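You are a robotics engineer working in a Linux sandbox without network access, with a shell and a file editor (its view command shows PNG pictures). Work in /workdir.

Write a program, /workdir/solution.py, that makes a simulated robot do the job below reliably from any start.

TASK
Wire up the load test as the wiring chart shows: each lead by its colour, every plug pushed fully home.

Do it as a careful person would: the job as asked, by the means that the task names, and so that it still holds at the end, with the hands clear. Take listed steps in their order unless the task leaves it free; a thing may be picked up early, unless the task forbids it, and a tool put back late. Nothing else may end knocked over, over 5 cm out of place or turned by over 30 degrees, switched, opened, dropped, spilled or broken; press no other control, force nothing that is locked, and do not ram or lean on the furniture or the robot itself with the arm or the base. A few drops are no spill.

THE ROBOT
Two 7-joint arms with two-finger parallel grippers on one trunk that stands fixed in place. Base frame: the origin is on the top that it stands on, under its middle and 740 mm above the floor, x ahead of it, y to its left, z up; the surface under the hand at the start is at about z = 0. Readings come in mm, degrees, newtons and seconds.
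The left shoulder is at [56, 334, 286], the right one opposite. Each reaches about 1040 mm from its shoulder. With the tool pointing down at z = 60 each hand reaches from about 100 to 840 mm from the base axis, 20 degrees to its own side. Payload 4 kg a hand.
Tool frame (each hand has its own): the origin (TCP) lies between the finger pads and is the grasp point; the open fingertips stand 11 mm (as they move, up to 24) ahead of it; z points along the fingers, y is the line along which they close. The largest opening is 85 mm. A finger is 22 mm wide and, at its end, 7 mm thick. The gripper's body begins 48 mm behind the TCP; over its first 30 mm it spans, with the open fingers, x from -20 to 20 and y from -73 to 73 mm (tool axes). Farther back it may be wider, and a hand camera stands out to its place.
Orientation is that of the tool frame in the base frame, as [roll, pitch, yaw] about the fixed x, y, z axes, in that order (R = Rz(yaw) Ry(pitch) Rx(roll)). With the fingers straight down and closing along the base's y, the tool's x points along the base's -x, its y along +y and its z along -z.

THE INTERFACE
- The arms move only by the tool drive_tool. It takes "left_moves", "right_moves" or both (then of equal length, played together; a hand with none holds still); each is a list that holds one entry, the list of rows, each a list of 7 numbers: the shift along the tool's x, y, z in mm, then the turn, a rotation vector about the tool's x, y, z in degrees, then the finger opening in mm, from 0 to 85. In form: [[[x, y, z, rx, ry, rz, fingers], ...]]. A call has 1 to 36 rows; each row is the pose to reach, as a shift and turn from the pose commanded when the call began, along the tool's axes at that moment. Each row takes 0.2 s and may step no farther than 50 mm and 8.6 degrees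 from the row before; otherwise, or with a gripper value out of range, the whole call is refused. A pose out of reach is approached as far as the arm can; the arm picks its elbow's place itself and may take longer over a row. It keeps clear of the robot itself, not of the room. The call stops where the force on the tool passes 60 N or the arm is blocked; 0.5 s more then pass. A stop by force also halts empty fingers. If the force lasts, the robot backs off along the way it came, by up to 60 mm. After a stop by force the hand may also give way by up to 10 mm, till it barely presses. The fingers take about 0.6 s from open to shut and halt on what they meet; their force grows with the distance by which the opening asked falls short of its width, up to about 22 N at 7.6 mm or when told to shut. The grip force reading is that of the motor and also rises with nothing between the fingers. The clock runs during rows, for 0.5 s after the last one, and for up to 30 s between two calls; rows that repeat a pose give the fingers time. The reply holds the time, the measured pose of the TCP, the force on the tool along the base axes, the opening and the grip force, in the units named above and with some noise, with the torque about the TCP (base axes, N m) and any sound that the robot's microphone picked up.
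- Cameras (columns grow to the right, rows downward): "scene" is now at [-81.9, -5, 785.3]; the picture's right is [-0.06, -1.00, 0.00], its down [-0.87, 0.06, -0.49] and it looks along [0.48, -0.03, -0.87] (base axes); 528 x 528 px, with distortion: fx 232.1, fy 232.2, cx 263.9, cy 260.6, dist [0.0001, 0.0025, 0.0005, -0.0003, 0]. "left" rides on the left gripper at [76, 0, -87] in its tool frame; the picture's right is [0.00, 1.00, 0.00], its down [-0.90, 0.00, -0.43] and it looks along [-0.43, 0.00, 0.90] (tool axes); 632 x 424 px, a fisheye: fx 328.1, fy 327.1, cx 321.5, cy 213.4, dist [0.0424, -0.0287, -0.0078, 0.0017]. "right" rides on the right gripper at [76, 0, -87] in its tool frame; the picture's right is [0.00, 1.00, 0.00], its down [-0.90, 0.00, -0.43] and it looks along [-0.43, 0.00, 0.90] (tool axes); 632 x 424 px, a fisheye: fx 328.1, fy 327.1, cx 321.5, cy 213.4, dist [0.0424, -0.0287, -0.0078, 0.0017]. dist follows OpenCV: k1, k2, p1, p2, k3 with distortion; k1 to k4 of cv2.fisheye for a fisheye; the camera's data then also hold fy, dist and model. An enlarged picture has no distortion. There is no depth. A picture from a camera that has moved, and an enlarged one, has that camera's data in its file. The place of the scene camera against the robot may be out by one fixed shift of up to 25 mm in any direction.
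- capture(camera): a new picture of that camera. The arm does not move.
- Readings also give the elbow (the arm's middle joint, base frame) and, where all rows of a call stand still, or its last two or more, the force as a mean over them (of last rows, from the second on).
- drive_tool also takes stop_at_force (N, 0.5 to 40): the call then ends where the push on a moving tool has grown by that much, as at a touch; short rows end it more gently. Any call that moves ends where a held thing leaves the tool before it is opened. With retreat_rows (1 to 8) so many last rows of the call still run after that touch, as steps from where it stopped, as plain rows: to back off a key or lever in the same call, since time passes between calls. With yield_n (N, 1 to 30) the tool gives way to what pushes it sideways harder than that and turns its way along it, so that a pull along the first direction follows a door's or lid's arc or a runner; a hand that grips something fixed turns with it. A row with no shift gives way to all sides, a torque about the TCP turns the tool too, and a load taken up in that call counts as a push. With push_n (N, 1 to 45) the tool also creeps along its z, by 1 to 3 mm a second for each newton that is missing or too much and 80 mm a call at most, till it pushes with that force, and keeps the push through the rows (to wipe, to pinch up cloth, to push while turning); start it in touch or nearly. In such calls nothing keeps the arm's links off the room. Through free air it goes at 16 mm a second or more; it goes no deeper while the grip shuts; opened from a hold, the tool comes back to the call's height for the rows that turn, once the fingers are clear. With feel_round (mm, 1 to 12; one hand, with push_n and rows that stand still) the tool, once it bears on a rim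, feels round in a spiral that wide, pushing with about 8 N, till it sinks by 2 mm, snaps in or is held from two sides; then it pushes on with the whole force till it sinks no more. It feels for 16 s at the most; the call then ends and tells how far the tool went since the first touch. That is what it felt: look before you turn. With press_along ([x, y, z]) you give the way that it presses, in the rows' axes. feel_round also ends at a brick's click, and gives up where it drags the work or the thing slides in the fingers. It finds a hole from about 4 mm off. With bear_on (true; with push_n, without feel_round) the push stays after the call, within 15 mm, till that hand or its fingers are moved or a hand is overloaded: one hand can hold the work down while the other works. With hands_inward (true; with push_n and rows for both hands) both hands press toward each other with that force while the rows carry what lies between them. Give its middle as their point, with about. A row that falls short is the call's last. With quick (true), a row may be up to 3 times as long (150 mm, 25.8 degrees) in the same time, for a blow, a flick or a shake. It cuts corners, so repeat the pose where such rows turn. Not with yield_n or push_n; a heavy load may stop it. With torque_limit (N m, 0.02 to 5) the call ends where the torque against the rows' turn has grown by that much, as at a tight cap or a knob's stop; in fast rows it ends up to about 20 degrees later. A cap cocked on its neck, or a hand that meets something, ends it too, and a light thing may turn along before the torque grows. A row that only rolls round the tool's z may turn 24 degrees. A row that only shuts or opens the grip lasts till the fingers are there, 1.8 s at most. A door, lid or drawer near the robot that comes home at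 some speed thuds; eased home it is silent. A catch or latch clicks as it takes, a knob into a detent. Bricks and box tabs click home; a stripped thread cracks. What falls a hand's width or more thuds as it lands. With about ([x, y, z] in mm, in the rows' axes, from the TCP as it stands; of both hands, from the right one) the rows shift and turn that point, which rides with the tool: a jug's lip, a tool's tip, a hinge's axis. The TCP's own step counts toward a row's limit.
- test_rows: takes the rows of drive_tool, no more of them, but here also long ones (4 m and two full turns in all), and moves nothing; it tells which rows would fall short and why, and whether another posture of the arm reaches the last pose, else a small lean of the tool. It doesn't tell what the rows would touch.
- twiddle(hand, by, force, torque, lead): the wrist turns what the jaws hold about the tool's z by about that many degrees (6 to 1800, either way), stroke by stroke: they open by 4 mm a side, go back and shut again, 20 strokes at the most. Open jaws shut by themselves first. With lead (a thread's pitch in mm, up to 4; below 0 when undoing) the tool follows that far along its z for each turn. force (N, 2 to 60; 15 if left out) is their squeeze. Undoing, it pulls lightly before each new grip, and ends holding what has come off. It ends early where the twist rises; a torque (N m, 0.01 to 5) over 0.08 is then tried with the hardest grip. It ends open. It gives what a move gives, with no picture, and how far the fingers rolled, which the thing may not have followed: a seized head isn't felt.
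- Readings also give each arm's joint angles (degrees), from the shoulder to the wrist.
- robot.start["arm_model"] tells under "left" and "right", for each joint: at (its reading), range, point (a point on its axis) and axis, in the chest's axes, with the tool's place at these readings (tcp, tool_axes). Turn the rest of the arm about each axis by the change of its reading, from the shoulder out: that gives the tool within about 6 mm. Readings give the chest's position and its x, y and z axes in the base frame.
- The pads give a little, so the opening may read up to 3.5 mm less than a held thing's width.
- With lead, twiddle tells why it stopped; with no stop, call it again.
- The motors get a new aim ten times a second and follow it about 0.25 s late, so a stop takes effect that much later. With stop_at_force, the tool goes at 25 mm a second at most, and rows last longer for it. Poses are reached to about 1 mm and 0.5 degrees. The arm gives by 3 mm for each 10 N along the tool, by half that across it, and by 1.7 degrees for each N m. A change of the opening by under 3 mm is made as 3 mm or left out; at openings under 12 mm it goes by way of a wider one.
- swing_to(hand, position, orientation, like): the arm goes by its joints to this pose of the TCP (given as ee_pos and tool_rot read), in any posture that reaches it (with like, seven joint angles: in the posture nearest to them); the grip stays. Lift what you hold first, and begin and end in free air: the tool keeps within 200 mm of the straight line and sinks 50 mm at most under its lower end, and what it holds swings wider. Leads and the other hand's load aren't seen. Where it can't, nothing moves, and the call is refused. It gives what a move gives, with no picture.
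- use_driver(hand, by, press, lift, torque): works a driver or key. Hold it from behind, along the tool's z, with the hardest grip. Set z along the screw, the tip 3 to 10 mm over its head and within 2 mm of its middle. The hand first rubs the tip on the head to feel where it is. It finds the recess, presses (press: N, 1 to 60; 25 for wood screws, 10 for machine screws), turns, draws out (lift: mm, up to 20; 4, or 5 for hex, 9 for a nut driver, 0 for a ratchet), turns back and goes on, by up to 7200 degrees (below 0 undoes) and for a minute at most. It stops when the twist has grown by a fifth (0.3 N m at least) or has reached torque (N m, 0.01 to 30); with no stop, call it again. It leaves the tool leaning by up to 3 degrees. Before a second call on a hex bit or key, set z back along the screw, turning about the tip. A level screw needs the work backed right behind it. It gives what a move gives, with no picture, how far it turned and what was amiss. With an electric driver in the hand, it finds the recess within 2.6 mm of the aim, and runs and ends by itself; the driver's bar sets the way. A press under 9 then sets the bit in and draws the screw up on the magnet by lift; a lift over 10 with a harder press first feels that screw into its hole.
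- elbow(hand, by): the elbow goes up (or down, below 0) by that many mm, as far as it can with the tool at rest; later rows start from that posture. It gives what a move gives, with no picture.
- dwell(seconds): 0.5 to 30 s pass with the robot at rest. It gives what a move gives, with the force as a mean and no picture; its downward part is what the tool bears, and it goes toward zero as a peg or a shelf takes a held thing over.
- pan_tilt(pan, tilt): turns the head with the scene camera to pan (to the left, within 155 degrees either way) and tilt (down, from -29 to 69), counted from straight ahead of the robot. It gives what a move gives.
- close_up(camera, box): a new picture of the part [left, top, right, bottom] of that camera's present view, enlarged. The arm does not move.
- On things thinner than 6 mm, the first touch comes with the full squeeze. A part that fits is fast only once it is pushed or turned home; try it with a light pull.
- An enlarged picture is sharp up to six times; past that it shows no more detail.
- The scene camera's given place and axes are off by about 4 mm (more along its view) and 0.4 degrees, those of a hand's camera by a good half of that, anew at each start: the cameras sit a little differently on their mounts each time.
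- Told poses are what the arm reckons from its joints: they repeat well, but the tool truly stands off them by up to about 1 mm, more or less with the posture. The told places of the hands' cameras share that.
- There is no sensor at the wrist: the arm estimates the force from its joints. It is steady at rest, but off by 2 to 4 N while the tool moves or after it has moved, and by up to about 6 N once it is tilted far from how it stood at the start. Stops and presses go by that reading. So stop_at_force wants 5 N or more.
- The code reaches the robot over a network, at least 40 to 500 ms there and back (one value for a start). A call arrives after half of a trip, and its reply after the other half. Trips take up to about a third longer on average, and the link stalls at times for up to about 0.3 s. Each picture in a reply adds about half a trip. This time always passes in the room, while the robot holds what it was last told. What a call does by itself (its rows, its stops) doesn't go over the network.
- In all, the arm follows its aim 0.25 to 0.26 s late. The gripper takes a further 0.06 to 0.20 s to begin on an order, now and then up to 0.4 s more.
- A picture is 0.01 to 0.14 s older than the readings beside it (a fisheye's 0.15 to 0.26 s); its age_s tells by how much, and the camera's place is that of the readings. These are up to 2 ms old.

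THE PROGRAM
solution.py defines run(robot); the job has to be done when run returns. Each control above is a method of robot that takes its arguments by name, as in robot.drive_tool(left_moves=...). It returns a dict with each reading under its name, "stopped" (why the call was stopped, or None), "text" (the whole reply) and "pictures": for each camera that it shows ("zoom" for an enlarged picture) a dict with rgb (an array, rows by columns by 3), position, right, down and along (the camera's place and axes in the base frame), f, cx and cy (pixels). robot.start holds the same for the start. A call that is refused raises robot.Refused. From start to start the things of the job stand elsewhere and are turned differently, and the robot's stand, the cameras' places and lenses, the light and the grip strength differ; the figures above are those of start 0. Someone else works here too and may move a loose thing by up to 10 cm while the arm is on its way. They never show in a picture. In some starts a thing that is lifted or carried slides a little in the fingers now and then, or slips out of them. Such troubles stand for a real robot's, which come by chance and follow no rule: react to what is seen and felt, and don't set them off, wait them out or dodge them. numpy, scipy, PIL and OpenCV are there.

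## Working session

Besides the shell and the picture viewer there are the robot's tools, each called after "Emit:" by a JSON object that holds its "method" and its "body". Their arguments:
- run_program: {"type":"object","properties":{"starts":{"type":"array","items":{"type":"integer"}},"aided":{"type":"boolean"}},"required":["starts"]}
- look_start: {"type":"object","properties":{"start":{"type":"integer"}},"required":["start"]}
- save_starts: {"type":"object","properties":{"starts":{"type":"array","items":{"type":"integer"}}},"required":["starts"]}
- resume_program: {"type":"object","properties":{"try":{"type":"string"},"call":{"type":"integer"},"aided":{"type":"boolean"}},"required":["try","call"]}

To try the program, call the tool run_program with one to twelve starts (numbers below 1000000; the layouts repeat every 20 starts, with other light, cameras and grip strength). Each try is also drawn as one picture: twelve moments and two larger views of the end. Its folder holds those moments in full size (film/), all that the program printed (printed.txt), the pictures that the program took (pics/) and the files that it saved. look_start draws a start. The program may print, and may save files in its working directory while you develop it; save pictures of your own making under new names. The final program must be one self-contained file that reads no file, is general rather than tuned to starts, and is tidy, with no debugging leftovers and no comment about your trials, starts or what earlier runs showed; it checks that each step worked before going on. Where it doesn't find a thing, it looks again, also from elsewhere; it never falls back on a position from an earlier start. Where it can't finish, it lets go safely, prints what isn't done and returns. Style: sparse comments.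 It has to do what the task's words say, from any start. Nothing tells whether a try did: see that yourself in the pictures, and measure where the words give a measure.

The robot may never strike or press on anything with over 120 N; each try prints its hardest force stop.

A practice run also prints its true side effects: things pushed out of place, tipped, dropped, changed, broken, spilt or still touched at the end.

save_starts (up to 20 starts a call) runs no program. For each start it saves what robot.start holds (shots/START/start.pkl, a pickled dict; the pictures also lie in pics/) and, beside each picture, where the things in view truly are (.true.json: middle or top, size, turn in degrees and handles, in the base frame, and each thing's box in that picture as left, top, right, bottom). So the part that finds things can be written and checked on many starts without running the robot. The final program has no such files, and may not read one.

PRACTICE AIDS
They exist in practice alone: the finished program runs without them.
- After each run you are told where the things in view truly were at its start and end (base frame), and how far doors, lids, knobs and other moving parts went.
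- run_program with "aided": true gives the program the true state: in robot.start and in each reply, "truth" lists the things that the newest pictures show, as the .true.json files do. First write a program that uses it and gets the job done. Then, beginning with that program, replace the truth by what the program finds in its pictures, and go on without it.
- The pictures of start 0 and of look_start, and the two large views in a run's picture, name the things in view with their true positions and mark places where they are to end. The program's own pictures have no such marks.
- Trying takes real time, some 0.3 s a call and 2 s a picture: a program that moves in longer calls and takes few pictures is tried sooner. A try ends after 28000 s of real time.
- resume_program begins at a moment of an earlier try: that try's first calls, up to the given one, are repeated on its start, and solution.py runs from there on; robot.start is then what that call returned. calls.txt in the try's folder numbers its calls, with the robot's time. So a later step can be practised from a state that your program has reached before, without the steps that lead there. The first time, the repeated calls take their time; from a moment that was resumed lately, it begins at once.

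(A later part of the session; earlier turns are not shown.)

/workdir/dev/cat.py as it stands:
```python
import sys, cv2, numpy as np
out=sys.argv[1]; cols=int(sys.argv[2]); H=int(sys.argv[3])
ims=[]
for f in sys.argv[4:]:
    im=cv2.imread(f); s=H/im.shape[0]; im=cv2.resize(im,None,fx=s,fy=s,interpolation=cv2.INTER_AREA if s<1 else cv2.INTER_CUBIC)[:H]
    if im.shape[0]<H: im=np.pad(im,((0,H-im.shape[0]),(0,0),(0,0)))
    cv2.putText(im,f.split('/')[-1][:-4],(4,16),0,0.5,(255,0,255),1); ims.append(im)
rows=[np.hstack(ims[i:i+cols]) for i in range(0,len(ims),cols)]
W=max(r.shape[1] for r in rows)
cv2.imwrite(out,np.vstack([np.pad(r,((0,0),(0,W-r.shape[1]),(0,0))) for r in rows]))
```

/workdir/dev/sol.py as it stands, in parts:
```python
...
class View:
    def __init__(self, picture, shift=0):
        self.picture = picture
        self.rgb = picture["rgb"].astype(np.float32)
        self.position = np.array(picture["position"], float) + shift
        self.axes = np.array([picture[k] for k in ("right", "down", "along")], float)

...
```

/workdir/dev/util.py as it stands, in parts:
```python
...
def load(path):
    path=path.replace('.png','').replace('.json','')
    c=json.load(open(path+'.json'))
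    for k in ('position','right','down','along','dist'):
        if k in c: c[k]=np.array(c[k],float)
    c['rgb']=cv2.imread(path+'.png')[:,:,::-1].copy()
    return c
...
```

Emit:
{"method": "run_program", "body": {"starts": [180,181,182,184,186,188,189,191,192,195,196,197], "aided": false}}

```text
start 180: the program ran to its end; ended at 735 s after 293 calls; force stops 0; side effects: none; picture: runs/027_start180/film.png
truly, at the start (base frame, mm): red test lead middle [301.0, 82.0, 3.0]; red plug middle [312.0, 297.0, 6.0], turned 144.0 degrees; red plug middle [299.0, -133.0, 6.0], turned -93.0 degrees; black test lead middle [175.0, 86.0, 3.0]; black plug middle [144.0, 297.0, 6.0], turned -158.0 degrees; black plug middle [229.0, -122.0, 6.0], turned -49.0 degrees; yellow test lead middle [161.0, -71.0, 2.0]; yellow plug middle [119.0, 138.0, 6.0], turned -148.0 degrees; yellow plug middle [207.0, -279.0, 6.0], turned -84.0 degrees; green test lead middle [310.0, 12.0, 2.0]; green plug middle [326.0, 226.0, 6.0], turned 62.0 degrees; green plug middle [291.0, -201.0, 6.0], turned -161.0 degrees; blue test lead middle [207.0, 27.0, 3.0]; blue plug middle [264.0, 233.0, 6.0], turned 45.0 degrees; blue plug middle [143.0, -178.0, 6.0], turned -108.0 degrees; bench supply middle [423.0, 285.0, 58.0], turned -90.0 degrees
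truly, at the end (base frame, mm): red test lead middle [261.0, 204.0, 16.0]; red plug middle [358.0, 175.0, 36.0], turned -69.0 degrees; red plug middle [358.0, 310.0, 36.0], turned 131.0 degrees; black test lead middle [253.0, 219.0, 18.0]; black plug middle [357.0, 262.0, 36.0], turned -91.0 degrees; black plug middle [358.0, 133.0, 36.0], turned 62.0 degrees; yellow test lead middle [246.0, 15.0, 16.0]; yellow plug middle [358.0, 73.0, 36.0], turned 17.0 degrees; yellow plug middle [358.0, -53.0, 36.0], turned 77.0 degrees; green test lead middle [245.0, -160.0, 15.0]; green plug middle [358.0, -101.0, 36.0], turned -68.0 degrees; green plug middle [357.0, -212.0, 36.0], turned 91.0 degrees; blue test lead middle [276.0, -113.0, 12.0]; blue plug middle [358.0, 31.0, 36.0], turned -92.0 degrees; blue plug middle [358.0, -259.0, 36.0], turned 151.0 degrees; bench supply middle [423.0, 285.0, 58.0], turned -90.0 degrees
All ten plugs are home.

start 181: the program ran to its end; ended at 658 s after 271 calls; force stops 0; side effects: none; picture: runs/027_start181/film.png
truly, at the start (base frame, mm): red test lead middle [336.0, 74.0, 2.0]; red plug middle [338.0, 289.0, 6.0], turned 75.0 degrees; red plug middle [333.0, -141.0, 6.0], turned 49.0 degrees; black test lead middle [245.0, 101.0, 2.0]; black plug middle [262.0, 315.0, 6.0], turned 119.0 degrees; black plug middle [232.0, -114.0, 6.0], turned 64.0 degrees; yellow test lead middle [165.0, 15.0, 2.0]; yellow plug middle [148.0, 229.0, 6.0], turned 144.0 degrees; yellow plug middle [183.0, -199.0, 6.0], turned 122.0 degrees; green test lead middle [302.0, 3.0, 3.0]; green plug middle [315.0, 217.0, 6.0], turned 77.0 degrees; green plug middle [298.0, -211.0, 6.0], turned 85.0 degrees; blue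 test lead middle [301.0, -82.0, 2.0]; blue plug middle [259.0, 128.0, 6.0], turned -94.0 degrees; blue plug middle [337.0, -294.0, 6.0], turned -41.0 degrees; bench ammeter middle [423.0, -77.0, 50.0], turned -90.0 degrees
truly, at the end (base frame, mm): red test lead middle [248.0, 236.0, 15.0]; red plug middle [358.0, 175.0, 36.0], turned 37.0 degrees; red plug middle [358.0, 310.0, 36.0], turned 156.0 degrees; black test lead middle [247.0, 195.0, 15.0]; black plug middle [357.0, 262.0, 36.0], turned 88.0 degrees; black plug middle [358.0, 133.0, 36.0], turned -94.0 degrees; yellow test lead middle [247.0, 16.0, 15.0]; yellow plug middle [358.0, 73.0, 36.0], turned -64.0 degrees; yellow plug middle [358.0, -53.0, 36.0], turned -120.0 degrees; green test lead middle [256.0, -129.0, 25.0]; green plug middle [358.0, -101.0, 36.0], turned 131.0 degrees; green plug middle [358.0, -211.0, 36.0], turned -84.0 degrees; blue test lead middle [274.0, -113.0, 17.0]; blue plug middle [358.0, -259.0, 36.0], turned 90.0 degrees; blue plug middle [358.0, 31.0, 36.0], turned 100.0 degrees; bench supply middle [424.0, 285.0, 58.0], turned -90.0 degrees
All ten plugs are home.

start 182: the program ran to its end; ended at 809 s after 308 calls; force stops 0; side effects: none; picture: runs/027_start182/film.png
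truly, at the start (base frame, mm): red test lead middle [289.0, 18.0, 2.0]; red plug middle [287.0, 233.0, 6.0], turned 76.0 degrees; red plug middle [290.0, -197.0, 6.0], turned 49.0 degrees; black test lead middle [198.0, 123.0, 2.0]; black plug middle [180.0, 337.0, 6.0], turned 130.0 degrees; black plug middle [216.0, -91.0, 6.0], turned 79.0 degrees; yellow test lead middle [151.0, 50.0, 2.0]; yellow plug middle [152.0, 265.0, 6.0], turned 139.0 degrees; yellow plug middle [149.0, -165.0, 6.0], turned 117.0 degrees; green test lead middle [326.0, -34.0, 2.0]; green plug middle [324.0, 181.0, 6.0], turned 51.0 degrees; green plug middle [331.0, -249.0, 6.0], turned 91.0 degrees; blue test lead middle [250.0, -61.0, 2.0]; blue plug middle [250.0, 154.0, 6.0], turned 114.0 degrees; blue plug middle [248.0, -276.0, 6.0], turned 55.0 degrees; dummy load middle [423.0, -235.0, 55.0], turned -90.0 degrees
truly, at the end (base frame, mm): red test lead middle [247.0, 238.0, 15.0]; red plug middle [358.0, 175.0, 36.0], turned 65.0 degrees; red plug middle [357.0, 314.0, 36.0], turned 160.0 degrees; black test lead middle [245.0, 206.0, 16.0]; black plug middle [358.0, 133.0, 36.0], turned -68.0 degrees; black plug middle [357.0, 266.0, 36.0], turned 151.0 degrees; yellow test lead middle [246.0, 21.0, 16.0]; yellow plug middle [358.0, -53.0, 36.0], turned 90.0 degrees; yellow plug middle [358.0, 73.0, 36.0], turned 138.0 degrees; green test lead middle [246.0, -159.0, 13.0]; green plug middle [358.0, -101.0, 36.0], turned 67.0 degrees; green plug middle [357.0, -211.0, 36.0], turned 91.0 degrees; blue test lead middle [274.0, -114.0, 20.0]; blue plug middle [357.0, -259.0, 36.0], turned 57.0 degrees; blue plug middle [358.0, 31.0, 36.0], turned 107.0 degrees; bench supply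 middle [423.0, 289.0, 58.0], turned -91.0 degrees
All ten plugs are home.

start 184: the program ran to its end; ended at 639 s after 258 calls; force stops 0; side effects: none; picture: runs/027_start184/film.png
truly, at the start (base frame, mm): red test lead middle [304.0, 104.0, 3.0]; red plug middle [283.0, 318.0, 6.0], turned 58.0 degrees; red plug middle [347.0, -106.0, 6.0], turned -56.0 degrees; black test lead middle [208.0, 91.0, 2.0]; black plug middle [209.0, 306.0, 6.0], turned 110.0 degrees; black plug middle [202.0, -124.0, 6.0], turned 86.0 degrees; yellow test lead middle [177.0, -30.0, 2.0]; yellow plug middle [166.0, 184.0, 6.0], turned 119.0 degrees; yellow plug middle [168.0, -245.0, 6.0], turned 93.0 degrees; green test lead middle [320.0, 12.0, 2.0]; green plug middle [335.0, 225.0, 6.0], turned 36.0 degrees; green plug middle [301.0, -201.0, 6.0], turned 141.0 degrees; blue test lead middle [257.0, -90.0, 2.0]; blue plug middle [273.0, 124.0, 6.0], turned 107.0 degrees; blue plug middle [240.0, -304.0, 6.0], turned 50.0 degrees; bench supply middle [423.0, 285.0, 58.0], turned -90.0 degrees
truly, at the end (base frame, mm): red test lead middle [248.0, 229.0, 16.0]; red plug middle [357.0, 310.0, 36.0], turned -78.0 degrees; red plug middle [358.0, 175.0, 36.0], turned 153.0 degrees; black test lead middle [245.0, 206.0, 16.0]; black plug middle [358.0, 133.0, 36.0], turned 77.0 degrees; black plug middle [357.0, 262.0, 36.0], turned 137.0 degrees; yellow test lead middle [247.0, 22.0, 17.0]; yellow plug middle [358.0, 73.0, 36.0], turned 15.0 degrees; yellow plug middle [358.0, -53.0, 36.0], turned -90.0 degrees; green test lead middle [246.0, -165.0, 15.0]; green plug middle [358.0, -101.0, 36.0], turned 7.0 degrees; green plug middle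 [358.0, -211.0, 36.0], turned 91.0 degrees; blue test lead middle [276.0, -113.0, 13.0]; blue plug middle [358.0, 31.0, 36.0], turned 4.0 degrees; blue plug middle [358.0, -259.0, 36.0], turned -171.0 degrees; bench supply middle [423.0, 285.0, 58.0], turned -90.0 degrees
All ten plugs are home.

start 186: the program ran to its end; ended at 763 s after 279 calls; force stops 0; side effects: none; picture: runs/027_start186/film.png
truly, at the start (base frame, mm): red test lead middle [291.0, 73.0, 2.0]; red plug middle [287.0, 288.0, 6.0], turned 88.0 degrees; red plug middle [297.0, -142.0, 6.0], turned 80.0 degrees; black test lead middle [254.0, -54.0, 2.0]; black plug middle [222.0, 158.0, 6.0], turned 119.0 degrees; black plug middle [285.0, -267.0, 6.0], turned 88.0 degrees; yellow test lead middle [156.0, 42.0, 2.0]; yellow plug middle [195.0, 254.0, 6.0], turned 129.0 degrees; yellow plug middle [118.0, -169.0, 6.0], turned 107.0 degrees; green test lead middle [326.0, -50.0, 2.0]; green plug middle [331.0, 164.0, 6.0], turned 49.0 degrees; green plug middle [322.0, -265.0, 6.0], turned 89.0 degrees; blue test lead middle [281.0, -144.0, 2.0]; blue plug middle [242.0, 68.0, 6.0], turned 111.0 degrees; blue plug middle [326.0, -354.0, 6.0], turned 94.0 degrees; bench supply middle [423.0, 235.0, 58.0], turned -90.0 degrees
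truly, at the end (base frame, mm): red test lead middle [253.0, 168.0, 19.0]; red plug middle [358.0, 260.0, 36.0], turned -8.0 degrees; red plug middle [358.0, 125.0, 36.0], turned -90.0 degrees; black test lead middle [248.0, 154.0, 15.0]; black plug middle [357.0, 212.0, 36.0], turned -10.0 degrees; black plug middle [358.0, 83.0, 36.0], turned -95.0 degrees; yellow test lead middle [246.0, -30.0, 17.0]; yellow plug middle [357.0, -104.0, 36.0], turned 90.0 degrees; yellow plug middle [358.0, 23.0, 36.0], turned 127.0 degrees; green test lead middle [245.0, -210.0, 15.0]; green plug middle [357.0, -261.0, 36.0], turned 83.0 degrees; green plug middle [358.0, -152.0, 36.0], turned -131.0 degrees; blue test lead middle [275.0, -163.0, 14.0]; blue plug middle [358.0, -19.0, 36.0], turned 19.0 degrees; blue plug middle [358.0, -309.0, 36.0], turned -103.0 degrees; dummy load middle [424.0, -285.0, 55.0], turned -90.0 degrees
All ten plugs are home.

start 188: the program ran to its end; ended at 842 s after 296 calls; force stops 0; side effects: none; picture: runs/027_start188/film.png
truly, at the start (base frame, mm): red test lead middle [235.0, 158.0, 3.0]; red plug middle [223.0, 373.0, 6.0], turned 60.0 degrees; red plug middle [244.0, -57.0, 6.0], turned -81.0 degrees; black test lead middle [126.0, 115.0, 3.0]; black plug middle [125.0, 330.0, 6.0], turned 154.0 degrees; black plug middle [140.0, -99.0, 6.0], turned -54.0 degrees; yellow test lead middle [121.0, -25.0, 2.0]; yellow plug middle [145.0, 188.0, 6.0], turned 133.0 degrees; yellow plug middle [93.0, -238.0, 6.0], turned -162.0 degrees; green test lead middle [268.0, -1.0, 2.0]; green plug middle [259.0, 213.0, 6.0], turned 66.0 degrees; green plug middle [281.0, -216.0, 6.0], turned 94.0 degrees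; blue test lead middle [239.0, 80.0, 2.0]; blue plug middle [257.0, 292.0, 6.0], turned -69.0 degrees; blue plug middle [223.0, -134.0, 6.0], turned -67.0 degrees; bench ammeter middle [373.0, -27.0, 50.0], turned -90.0 degrees
truly, at the end (base frame, mm): red test lead middle [199.0, 298.0, 23.0]; red plug middle [307.0, 360.0, 36.0], turned 90.0 degrees; red plug middle [308.0, 225.0, 36.0], turned 96.0 degrees; black test lead middle [198.0, 258.0, 17.0]; black plug middle [307.0, 312.0, 36.0], turned 91.0 degrees; black plug middle [308.0, 183.0, 36.0], turned -6.0 degrees; yellow test lead middle [197.0, 70.0, 15.0]; yellow plug middle [308.0, 123.0, 36.0], turned 90.0 degrees; yellow plug middle [308.0, -3.0, 36.0], turned -78.0 degrees; green test lead middle [196.0, -107.0, 16.0]; green plug middle [308.0, -161.0, 36.0], turned 88.0 degrees; green plug middle [308.0, -51.0, 36.0], turned -97.0 degrees; blue test lead middle [226.0, -66.0, 14.0]; blue plug middle [308.0, 81.0, 36.0], turned 69.0 degrees; blue plug middle [308.0, -209.0, 36.0], turned 90.0 degrees; bench supply middle [373.0, 335.0, 58.0], turned -90.0 degrees
All ten plugs are home.

start 189: the program ran to its end; ended at 1285 s after 453 calls; force stops 0; side effects: none; picture: runs/027_start189/film.png
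truly, at the start (base frame, mm): red test lead middle [251.0, 77.0, 2.0]; red plug middle [256.0, 292.0, 6.0], turned 74.0 degrees; red plug middle [245.0, -138.0, 6.0], turned 48.0 degrees; black test lead middle [147.0, 28.0, 2.0]; black plug middle [143.0, 242.0, 6.0], turned -160.0 degrees; black plug middle [152.0, -187.0, 6.0], turned 44.0 degrees; yellow test lead middle [136.0, 50.0, 3.0]; yellow plug middle [184.0, 256.0, 6.0], turned 154.0 degrees; yellow plug middle [107.0, -157.0, 6.0], turned -146.0 degrees; green test lead middle [271.0, -68.0, 2.0]; green plug middle [273.0, 146.0, 6.0], turned 49.0 degrees; green plug middle [269.0, -283.0, 6.0], turned 90.0 degrees; blue test lead middle [189.0, -79.0, 2.0]; blue plug middle [191.0, 136.0, 6.0], turned 161.0 degrees; blue plug middle [186.0, -294.0, 6.0], turned 33.0 degrees; dummy load middle [354.0, -288.0, 55.0], turned -87.0 degrees
truly, at the end (base frame, mm): red test lead middle [196.0, 184.0, 16.0]; red plug middle [308.0, 260.0, 36.0], turned 20.0 degrees; red plug middle [308.0, 124.0, 36.0], turned -90.0 degrees; black test lead middle [200.0, 143.0, 20.0]; black plug middle [307.0, 212.0, 36.0], turned -72.0 degrees; black plug middle [307.0, 82.0, 36.0], turned -95.0 degrees; yellow test lead middle [196.0, -41.0, 16.0]; yellow plug middle [308.0, 22.0, 36.0], turned -90.0 degrees; yellow plug middle [308.0, -103.0, 36.0], turned 91.0 degrees; green test lead middle [194.0, -212.0, 22.0]; green plug middle [308.0, -151.0, 36.0], turned -40.0 degrees; green plug middle [306.0, -265.0, 36.0], turned -135.0 degrees; blue test lead middle [225.0, -166.0, 14.0]; blue plug middle [306.0, -313.0, 36.0], turned 46.0 degrees; blue plug middle [308.0, -20.0, 36.0], turned 104.0 degrees
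All ten plugs are home.

start 191: the program ran to its end; ended at 717 s after 283 calls; force stops 0; side effects: none; picture: runs/027_start191/film.png
truly, at the start (base frame, mm): red test lead middle [243.0, 134.0, 2.0]; red plug middle [211.0, 342.0, 6.0], turned 14.0 degrees; red plug middle [289.0, -69.0, 6.0], turned 11.0 degrees; black test lead middle [180.0, 55.0, 2.0]; black plug middle [142.0, 266.0, 6.0], turned 123.0 degrees; black plug middle [218.0, -157.0, 6.0], turned 56.0 degrees; yellow test lead middle [193.0, -86.0, 3.0]; yellow plug middle [208.0, 127.0, 6.0], turned -105.0 degrees; yellow plug middle [206.0, -300.0, 6.0], turned 106.0 degrees; green test lead middle [314.0, -27.0, 2.0]; green plug middle [340.0, 186.0, 6.0], turned 42.0 degrees; green plug middle [290.0, -241.0, 6.0], turned 82.0 degrees; blue test lead middle [273.0, 15.0, 3.0]; blue plug middle [258.0, 225.0, 6.0], turned 145.0 degrees; blue plug middle [256.0, -198.0, 6.0], turned 154.0 degrees; bench supply middle [423.0, 285.0, 58.0], turned -90.0 degrees
truly, at the end (base frame, mm): red test lead middle [254.0, 217.0, 14.0]; red plug middle [358.0, 310.0, 36.0], turned -65.0 degrees; red plug middle [358.0, 175.0, 36.0], turned -155.0 degrees; black test lead middle [249.0, 215.0, 16.0]; black plug middle [358.0, 133.0, 36.0], turned -97.0 degrees; black plug middle [357.0, 262.0, 36.0], turned -90.0 degrees; yellow test lead middle [246.0, 17.0, 16.0]; yellow plug middle [358.0, 73.0, 36.0], turned 76.0 degrees; yellow plug middle [358.0, -53.0, 36.0], turned -120.0 degrees; green test lead middle [248.0, -148.0, 15.0]; green plug middle [358.0, -101.0, 36.0], turned 7.0 degrees; green plug middle [358.0, -222.0, 36.0], turned 90.0 degrees; blue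 test lead middle [277.0, -118.0, 23.0]; blue plug middle [358.0, 31.0, 36.0], turned -71.0 degrees; blue plug middle [358.0, -269.0, 36.0], turned 120.0 degrees; bench supply middle [424.0, 285.0, 58.0], turned -90.0 degrees
All ten plugs are home.

start 192: the program ran to its end; ended at 765 s after 309 calls; force stops 0; side effects: none; picture: runs/027_start192/film.png
truly, at the start (base frame, mm): red test lead middle [324.0, 133.0, 2.0]; red plug middle [308.0, 347.0, 6.0], turned 69.0 degrees; red plug middle [339.0, -81.0, 6.0], turned 39.0 degrees; black test lead middle [177.0, 106.0, 2.0]; black plug middle [134.0, 316.0, 6.0], turned -140.0 degrees; black plug middle [213.0, -104.0, 6.0], turned -79.0 degrees; yellow test lead middle [183.0, -17.0, 3.0]; yellow plug middle [188.0, 198.0, 6.0], turned -92.0 degrees; yellow plug middle [176.0, -232.0, 6.0], turned 112.0 degrees; green test lead middle [319.0, -35.0, 2.0]; green plug middle [315.0, 180.0, 6.0], turned 25.0 degrees; green plug middle [324.0, -250.0, 6.0], turned 89.0 degrees; blue test lead middle [251.0, 64.0, 2.0]; blue plug middle [251.0, 279.0, 6.0], turned 114.0 degrees; blue plug middle [251.0, -151.0, 6.0], turned 56.0 degrees; bench supply middle [423.0, 285.0, 58.0], turned -90.0 degrees
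truly, at the end (base frame, mm): red test lead middle [247.0, 235.0, 17.0]; red plug middle [358.0, 309.0, 36.0], turned 75.0 degrees; red plug middle [358.0, 175.0, 36.0], turned 90.0 degrees; black test lead middle [244.0, 192.0, 19.0]; black plug middle [358.0, 133.0, 36.0], turned 90.0 degrees; black plug middle [358.0, 261.0, 36.0], turned -133.0 degrees; yellow test lead middle [247.0, 16.0, 15.0]; yellow plug middle [358.0, 73.0, 36.0], turned 53.0 degrees; yellow plug middle [358.0, -53.0, 36.0], turned 132.0 degrees; green test lead middle [247.0, -166.0, 15.0]; green plug middle [358.0, -101.0, 36.0], turned 14.0 degrees; green plug middle [358.0, -211.0, 36.0], turned 91.0 degrees; blue test lead middle [276.0, -115.0, 13.0]; blue plug middle [358.0, 31.0, 36.0], turned 47.0 degrees; blue plug middle [358.0, -259.0, 36.0], turned 165.0 degrees; bench supply middle [424.0, 285.0, 58.0], turned -90.0 degrees
All ten plugs are home.

start 195: the program ran to its end; ended at 756 s after 297 calls; force stops 0; side effects: none; picture: runs/027_start195/film.png
truly, at the start (base frame, mm): red test lead middle [242.0, 121.0, 2.0]; red plug middle [255.0, 335.0, 6.0], turned 72.0 degrees; red plug middle [230.0, -94.0, 6.0], turned 46.0 degrees; black test lead middle [186.0, 157.0, 2.0]; black plug middle [207.0, 371.0, 6.0], turned 109.0 degrees; black plug middle [164.0, -57.0, 6.0], turned 69.0 degrees; yellow test lead middle [141.0, -48.0, 3.0]; yellow plug middle [96.0, 162.0, 6.0], turned -76.0 degrees; yellow plug middle [179.0, -260.0, 6.0], turned 131.0 degrees; green test lead middle [252.0, 37.0, 2.0]; green plug middle [263.0, 251.0, 6.0], turned 47.0 degrees; green plug middle [241.0, -178.0, 6.0], turned 87.0 degrees; blue test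 lead middle [123.0, 140.0, 2.0]; blue plug middle [162.0, 351.0, 6.0], turned -88.0 degrees; blue plug middle [83.0, -71.0, 6.0], turned -59.0 degrees; bench ammeter middle [373.0, -27.0, 50.0], turned -90.0 degrees
truly, at the end (base frame, mm): red test lead middle [197.0, 286.0, 16.0]; red plug middle [308.0, 225.0, 36.0], turned 19.0 degrees; red plug middle [308.0, 360.0, 36.0], turned -90.0 degrees; black test lead middle [197.0, 244.0, 15.0]; black plug middle [307.0, 312.0, 36.0], turned 59.0 degrees; black plug middle [308.0, 183.0, 36.0], turned -132.0 degrees; yellow test lead middle [197.0, 65.0, 14.0]; yellow plug middle [308.0, -3.0, 36.0], turned -155.0 degrees; yellow plug middle [308.0, 123.0, 36.0], turned -91.0 degrees; green test lead middle [196.0, -110.0, 15.0]; green plug middle [308.0, -51.0, 36.0], turned 57.0 degrees; green plug middle [308.0, -161.0, 36.0], turned 90.0 degrees; blue test lead middle [226.0, -61.0, 24.0]; blue plug middle [308.0, 81.0, 36.0], turned 98.0 degrees; blue plug middle [308.0, -209.0, 36.0], turned 90.0 degrees; bench supply middle [374.0, 335.0, 58.0], turned -90.0 degrees
All ten plugs are home.

start 196: the program ran to its end; ended at 770 s after 268 calls; force stops 0; side effects: none; picture: runs/027_start196/film.png
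truly, at the start (base frame, mm): red test lead middle [291.0, 159.0, 2.0]; red plug middle [329.0, 371.0, 6.0], turned 68.0 degrees; red plug middle [266.0, -54.0, 6.0], turned 68.0 degrees; black test lead middle [175.0, 130.0, 2.0]; black plug middle [228.0, 339.0, 6.0], turned 112.0 degrees; black plug middle [121.0, -78.0, 6.0], turned 59.0 degrees; yellow test lead middle [124.0, 121.0, 2.0]; yellow plug middle [178.0, 329.0, 6.0], turned 125.0 degrees; yellow plug middle [69.0, -87.0, 6.0], turned 103.0 degrees; green test lead middle [295.0, 57.0, 3.0]; green plug middle [245.0, 261.0, 6.0], turned -50.0 degrees; green plug middle [300.0, -157.0, 6.0], turned 104.0 degrees; blue test lead middle [248.0, 23.0, 2.0]; blue plug middle [236.0, 237.0, 6.0], turned 117.0 degrees; blue plug middle [259.0, -192.0, 6.0], turned 55.0 degrees; bench supply middle [423.0, 335.0, 58.0], turned -90.0 degrees
truly, at the end (base frame, mm): red test lead middle [249.0, 299.0, 16.0]; red plug middle [358.0, 225.0, 36.0], turned -52.0 degrees; red plug middle [358.0, 360.0, 36.0], turned -92.0 degrees; black test lead middle [246.0, 252.0, 15.0]; black plug middle [357.0, 312.0, 36.0], turned -98.0 degrees; black plug middle [358.0, 183.0, 36.0], turned -90.0 degrees; yellow test lead middle [246.0, 58.0, 17.0]; yellow plug middle [358.0, -3.0, 36.0], turned 28.0 degrees; yellow plug middle [358.0, 123.0, 36.0], turned -116.0 degrees; green test lead middle [246.0, -112.0, 15.0]; green plug middle [358.0, -51.0, 36.0], turned 85.0 degrees; green plug middle [358.0, -161.0, 36.0], turned 91.0 degrees; blue test lead middle [275.0, -65.0, 16.0]; blue plug middle [358.0, -209.0, 36.0], turned 0.0 degrees; blue plug middle [358.0, 81.0, 36.0], turned 76.0 degrees; bench supply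 middle [424.0, 335.0, 58.0], turned -90.0 degrees
All ten plugs are home.

start 197: the program ran to its end; ended at 729 s after 298 calls; force stops 0; side effects: none; picture: runs/027_start197/film.png
truly, at the start (base frame, mm): red test lead middle [253.0, 11.0, 2.0]; red plug middle [251.0, 226.0, 6.0], turned 76.0 degrees; red plug middle [254.0, -204.0, 6.0], turned 49.0 degrees; black test lead middle [166.0, 18.0, 3.0]; black plug middle [154.0, 232.0, 6.0], turned 133.0 degrees; black plug middle [177.0, -197.0, 6.0], turned -72.0 degrees; yellow test lead middle [71.0, 47.0, 2.0]; yellow plug middle [9.0, 253.0, 6.0], turned 157.0 degrees; yellow plug middle [133.0, -159.0, 6.0], turned 134.0 degrees; green test lead middle [269.0, -115.0, 2.0]; green plug middle [278.0, 100.0, 6.0], turned 47.0 degrees; green plug middle [260.0, -330.0, 6.0], turned 88.0 degrees; blue test lead middle [174.0, -93.0, 2.0]; blue plug middle [197.0, 119.0, 6.0], turned 177.0 degrees; blue plug middle [135.0, -303.0, 6.0], turned 21.0 degrees; wiring chart middle [544.0, -12.0, 133.0], turned -91.0 degrees
truly, at the end (base frame, mm): red test lead middle [196.0, 181.0, 23.0]; red plug middle [307.0, 259.0, 36.0], turned 48.0 degrees; red plug middle [308.0, 125.0, 36.0], turned -108.0 degrees; black test lead middle [281.0, 168.0, 47.0]; black plug middle [306.0, 211.0, 37.0], turned -89.0 degrees; black plug middle [308.0, 83.0, 36.0], turned 65.0 degrees; yellow test lead middle [196.0, -46.0, 17.0]; yellow plug middle [308.0, -103.0, 36.0], turned 110.0 degrees; yellow plug middle [308.0, 23.0, 36.0], turned 122.0 degrees; green test lead middle [196.0, -202.0, 14.0]; green plug middle [308.0, -151.0, 36.0], turned 67.0 degrees; green plug middle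 [308.0, -261.0, 36.0], turned 91.0 degrees; blue test lead middle [222.0, -164.0, 23.0]; blue plug middle [308.0, -19.0, 36.0], turned 70.0 degrees; blue plug middle [308.0, -309.0, 36.0], turned -90.0 degrees
All ten plugs are home.
```

```bash
cd /workdir; cp solution.py dev/final_v7.py; cp dev/sol.py dev/sol_v7.py; ls runs/027_start197; for r in 197 189; do ls runs/027_start$r/pics/*zoom.png | tail -3; done; python3 dev/cat.py /tmp/a.jpg 3 620 $(ls runs/027_start197/pics/*zoom.png | tail -3) $(ls runs/027_start189/pics/*zoom.png | tail -3)
```

```text
calls.txt
film
film.png
pics
printed.txt
solution.py
runs/027_start197/pics/336_zoom.png
runs/027_start197/pics/337_zoom.png
runs/027_start197/pics/338_zoom.png
runs/027_start189/pics/502_zoom.png
runs/027_start189/pics/503_zoom.png
runs/027_start189/pics/504_zoom.png
```

View /tmp/a.jpg

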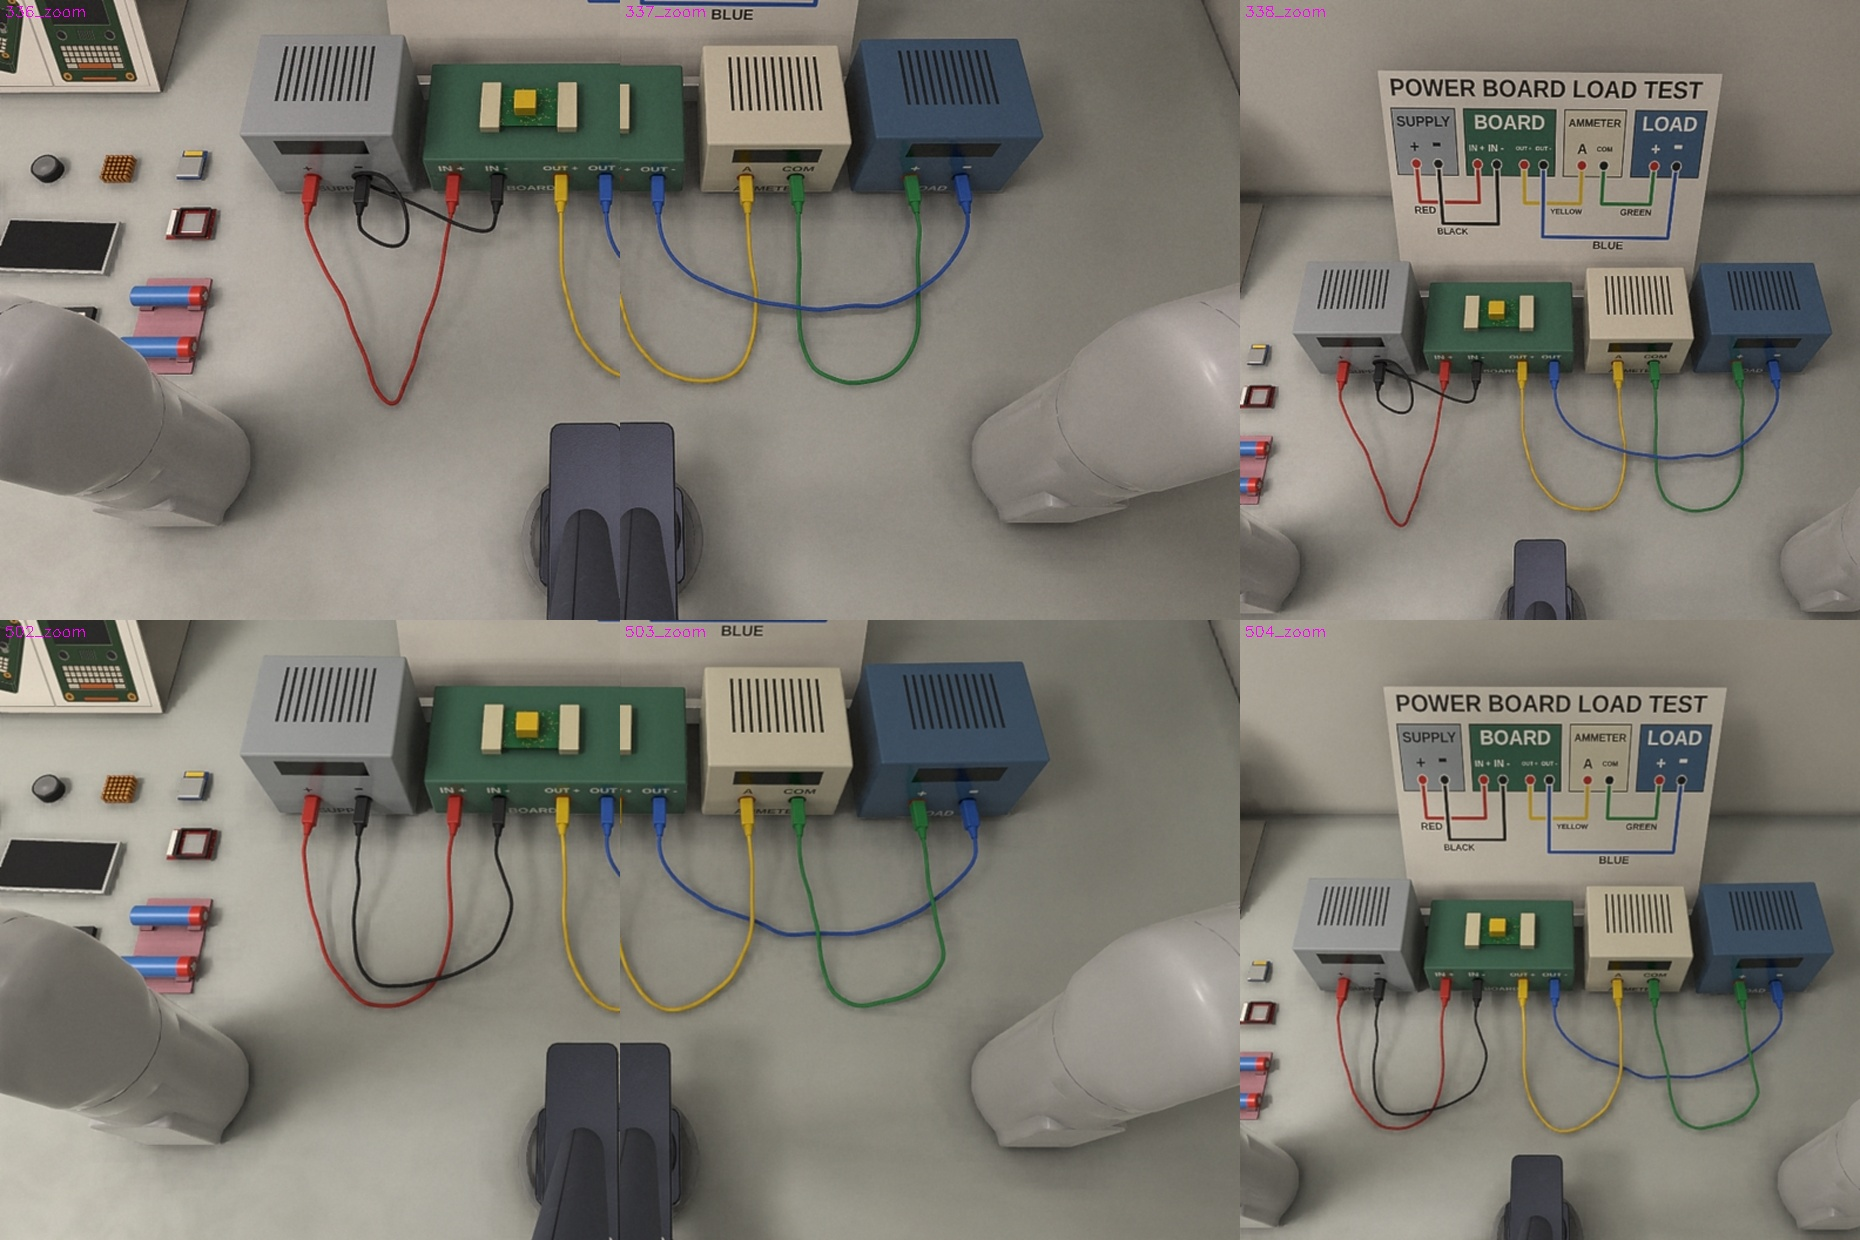

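```bash
cd /workdir; cat > dev/ov.py <<'E'
# overview strips of an unlogged run: ov.py run out [first last] 
import sys,glob,json,cv2,numpy as np
run=glob.glob('runs/*'+sys.argv[1])[-1]
z=sorted(glob.glob(run+'/pics/*zoom.png')); zz=[f for f in z if json.load(open(f[:-3]+'json'))['position'][2]>700]
trip=[zz[i:i+3] for i in range(len(zz)%3,len(zz),3)]
a,b=(int(sys.argv[3]),int(sys.argv[4])) if len(sys.argv)>3 else (0,99)
ims=[]
for k,t in list(enumerate(trip))[a:b]:
    im=cv2.imread(t[2]); h=im.shape[0]; im=cv2.resize(im[int(h*.38):],(620,384),interpolation=cv2.INTER_AREA); cv2.putText(im,'%d %s'%(k,t[2][-12:-9]),(4,16),0,.6,(255,0,255),2); ims.append(im)
while len(ims)%3: ims.append(ims[0]*0)
cv2.imwrite(sys.argv[2],np.vstack([np.hstack(ims[i:i+3]) for i in range(0,len(ims),3)])); print(len(trip))
E
python3 dev/ov.py 027_start197 /tmp/a.jpg 1 16
```

```text
14
```

View /tmp/a.jpg

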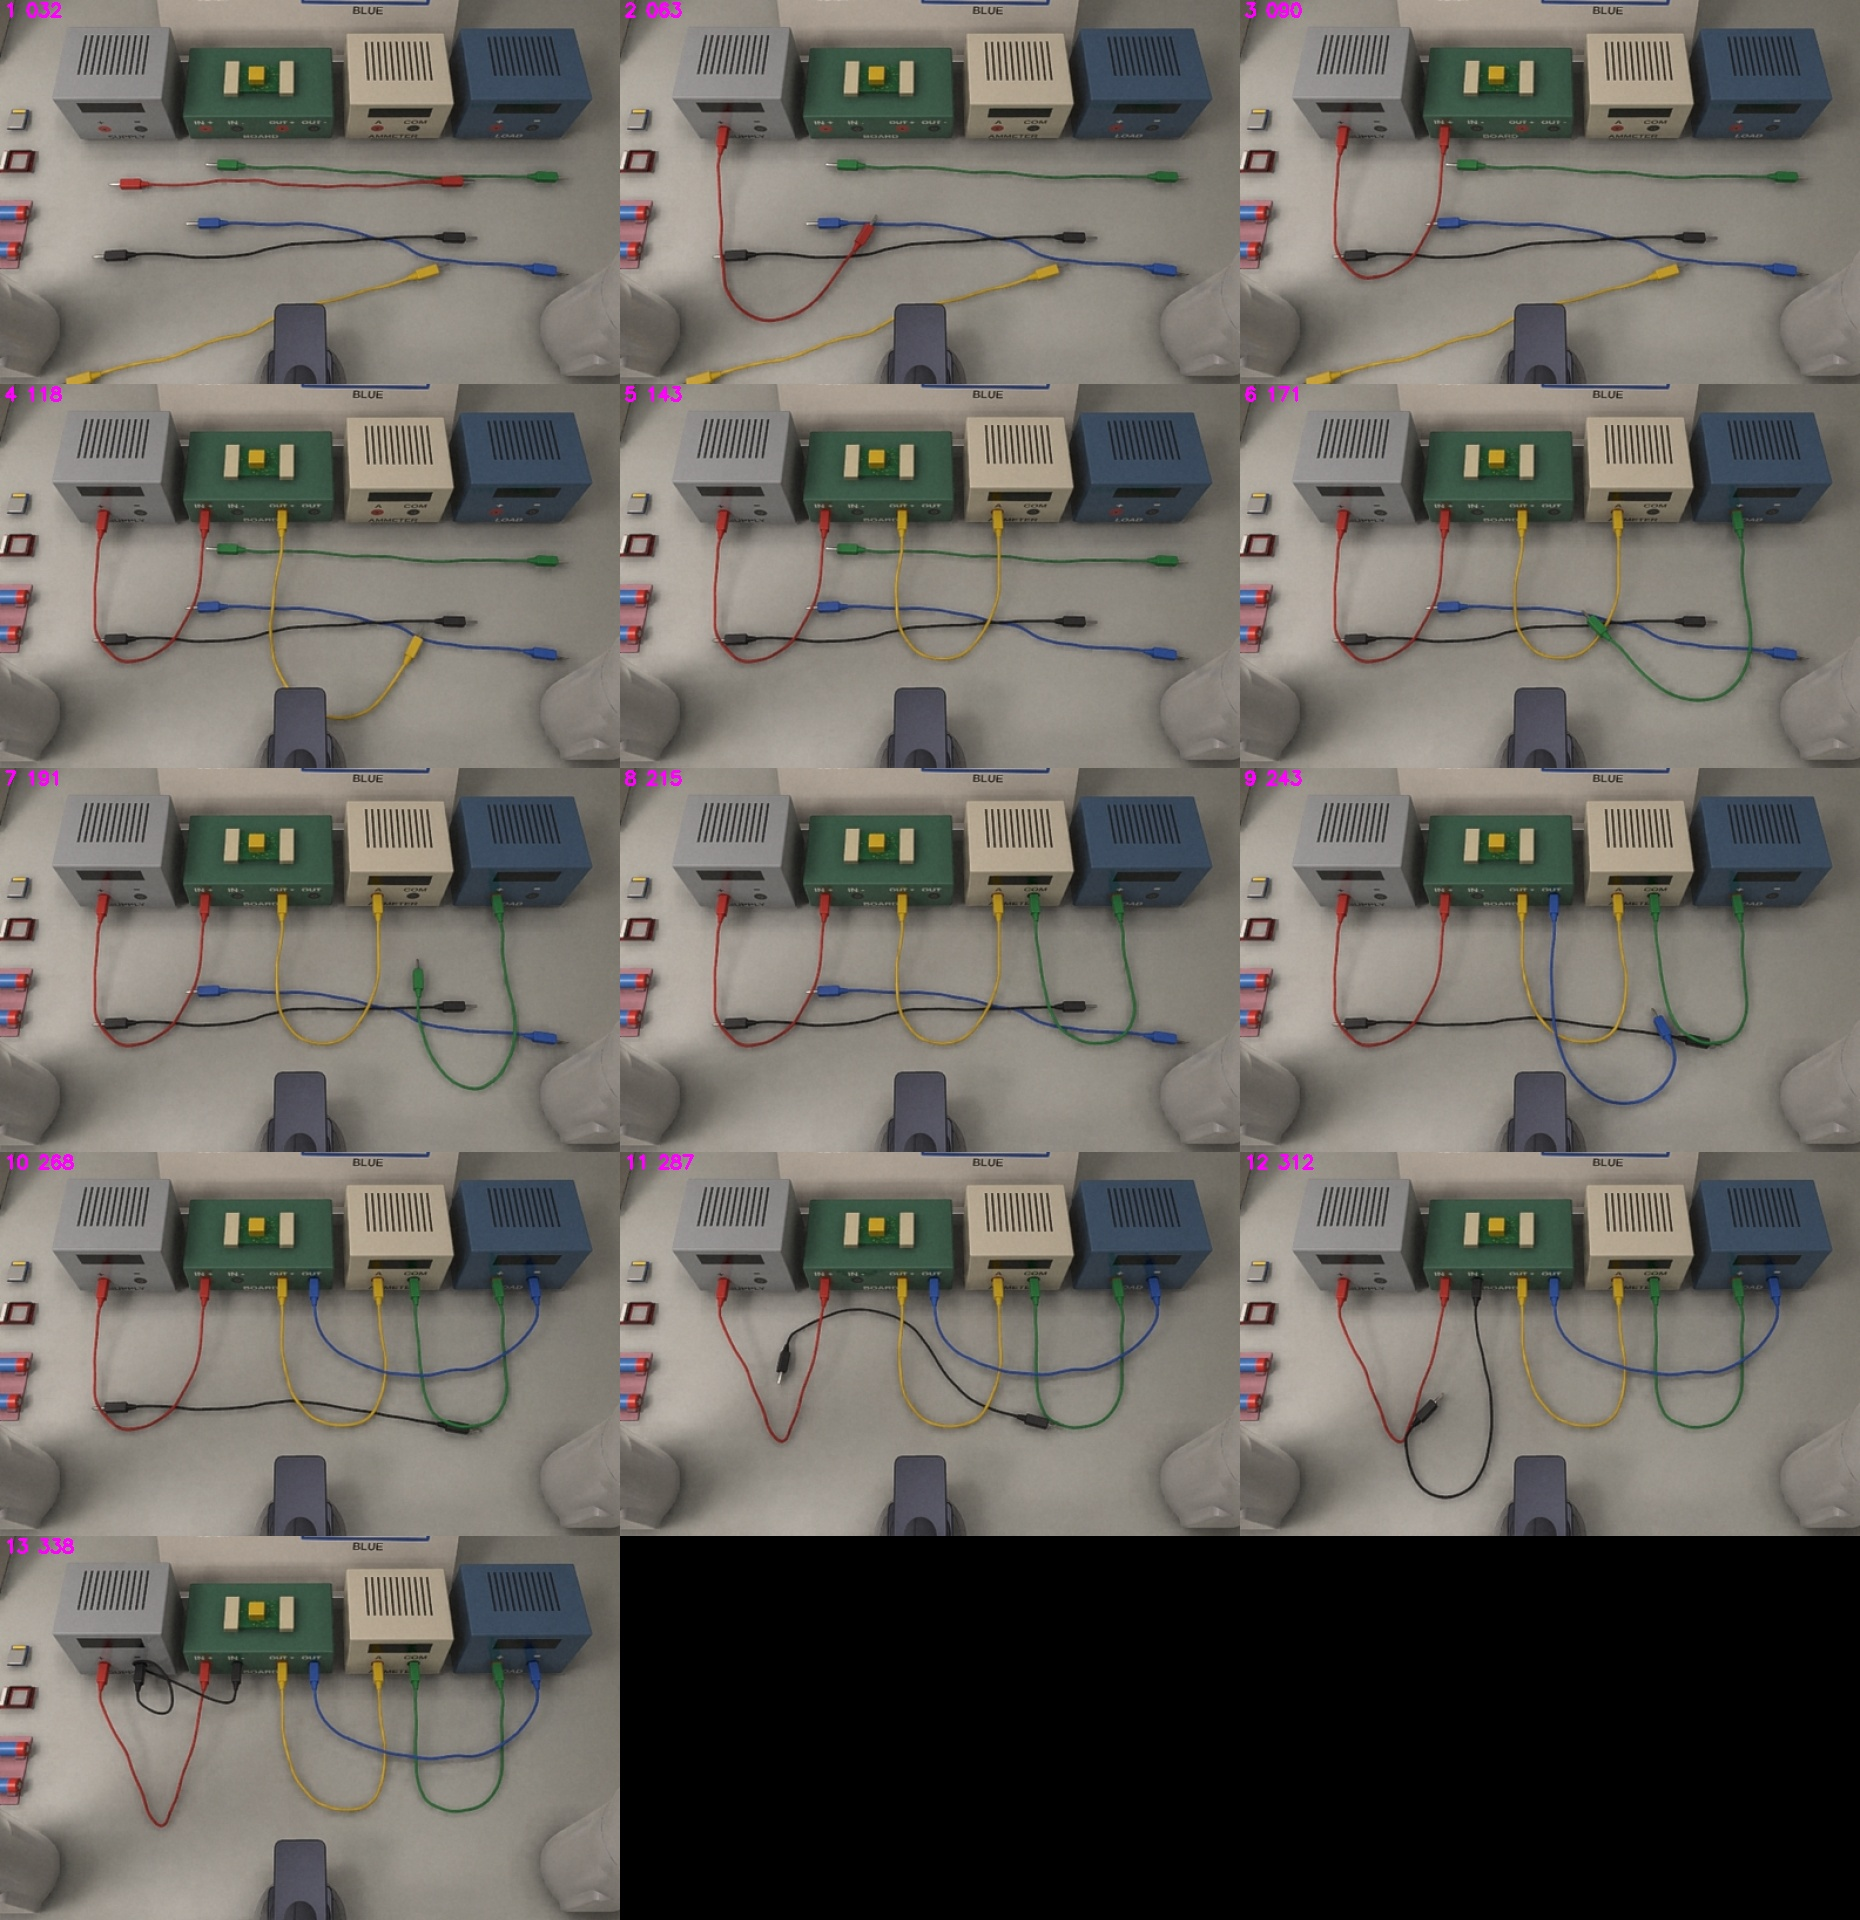

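```bash
cd /workdir; ls runs/027_start197/pics/*.png | tail -9 | tr '\n' ' '; python3 dev/cat.py /tmp/a.jpg 4 450 $(ls runs/027_start197/pics/*zoom.png | tail -7 | head -4); tail -26 runs/027_start197/calls.txt | tr '\n' ';'; ls runs/027_start197/film
```

```text
runs/027_start197/pics/311_zoom.png runs/027_start197/pics/312_zoom.png runs/027_start197/pics/316_zoom.png runs/027_start197/pics/320_zoom.png runs/027_start197/pics/323_zoom.png runs/027_start197/pics/325_zoom.png runs/027_start197/pics/336_zoom.png runs/027_start197/pics/337_zoom.png runs/027_start197/pics/338_zoom.png 273 679.4 s close_up;274 679.5 s close_up;275 688.2 s swing_to;276 689.6 s drive_tool;277 689.6 s close_up;278 691.2 s drive_tool;279 693.2 s drive_tool;280 694.6 s drive_tool;281 694.6 s close_up;282 701.6 s drive_tool;283 704.5 s drive_tool;284 704.6 s close_up;285 706.3 s drive_tool;286 706.4 s close_up;287 707.7 s drive_tool;288 708.6 s drive_tool;289 712.1 s drive_tool;290 715.1 s drive_tool;291 719.7 s drive_tool;292 721.2 s drive_tool;293 723.0 s drive_tool;294 725.2 s drive_tool;295 728.7 s swing_to;296 728.8 s close_up;297 728.9 s close_up;298 729.0 s close_up;00_0s.png
01_31s.png
02_59s.png
03_100s.png
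04_142s.png
05_184s.png
06_250s.png
07_322s.png
08_404s.png
09_475s.png
10_609s.png
11_729s.png
```

View /tmp/a.jpg

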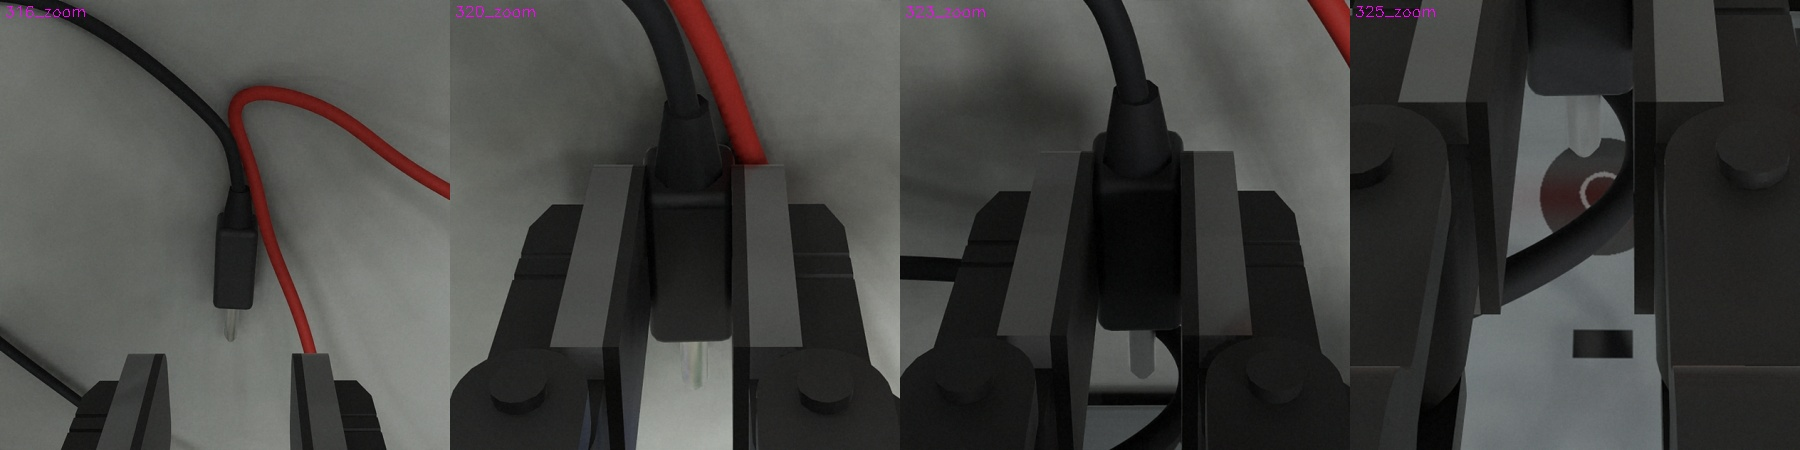

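```bash
cd /workdir; python3 dev/ov.py 027_start189 /tmp/a.jpg 1 16; python3 dev/ov.py 027_start189 /tmp/b.jpg 16 31
```

```text
30
30
```

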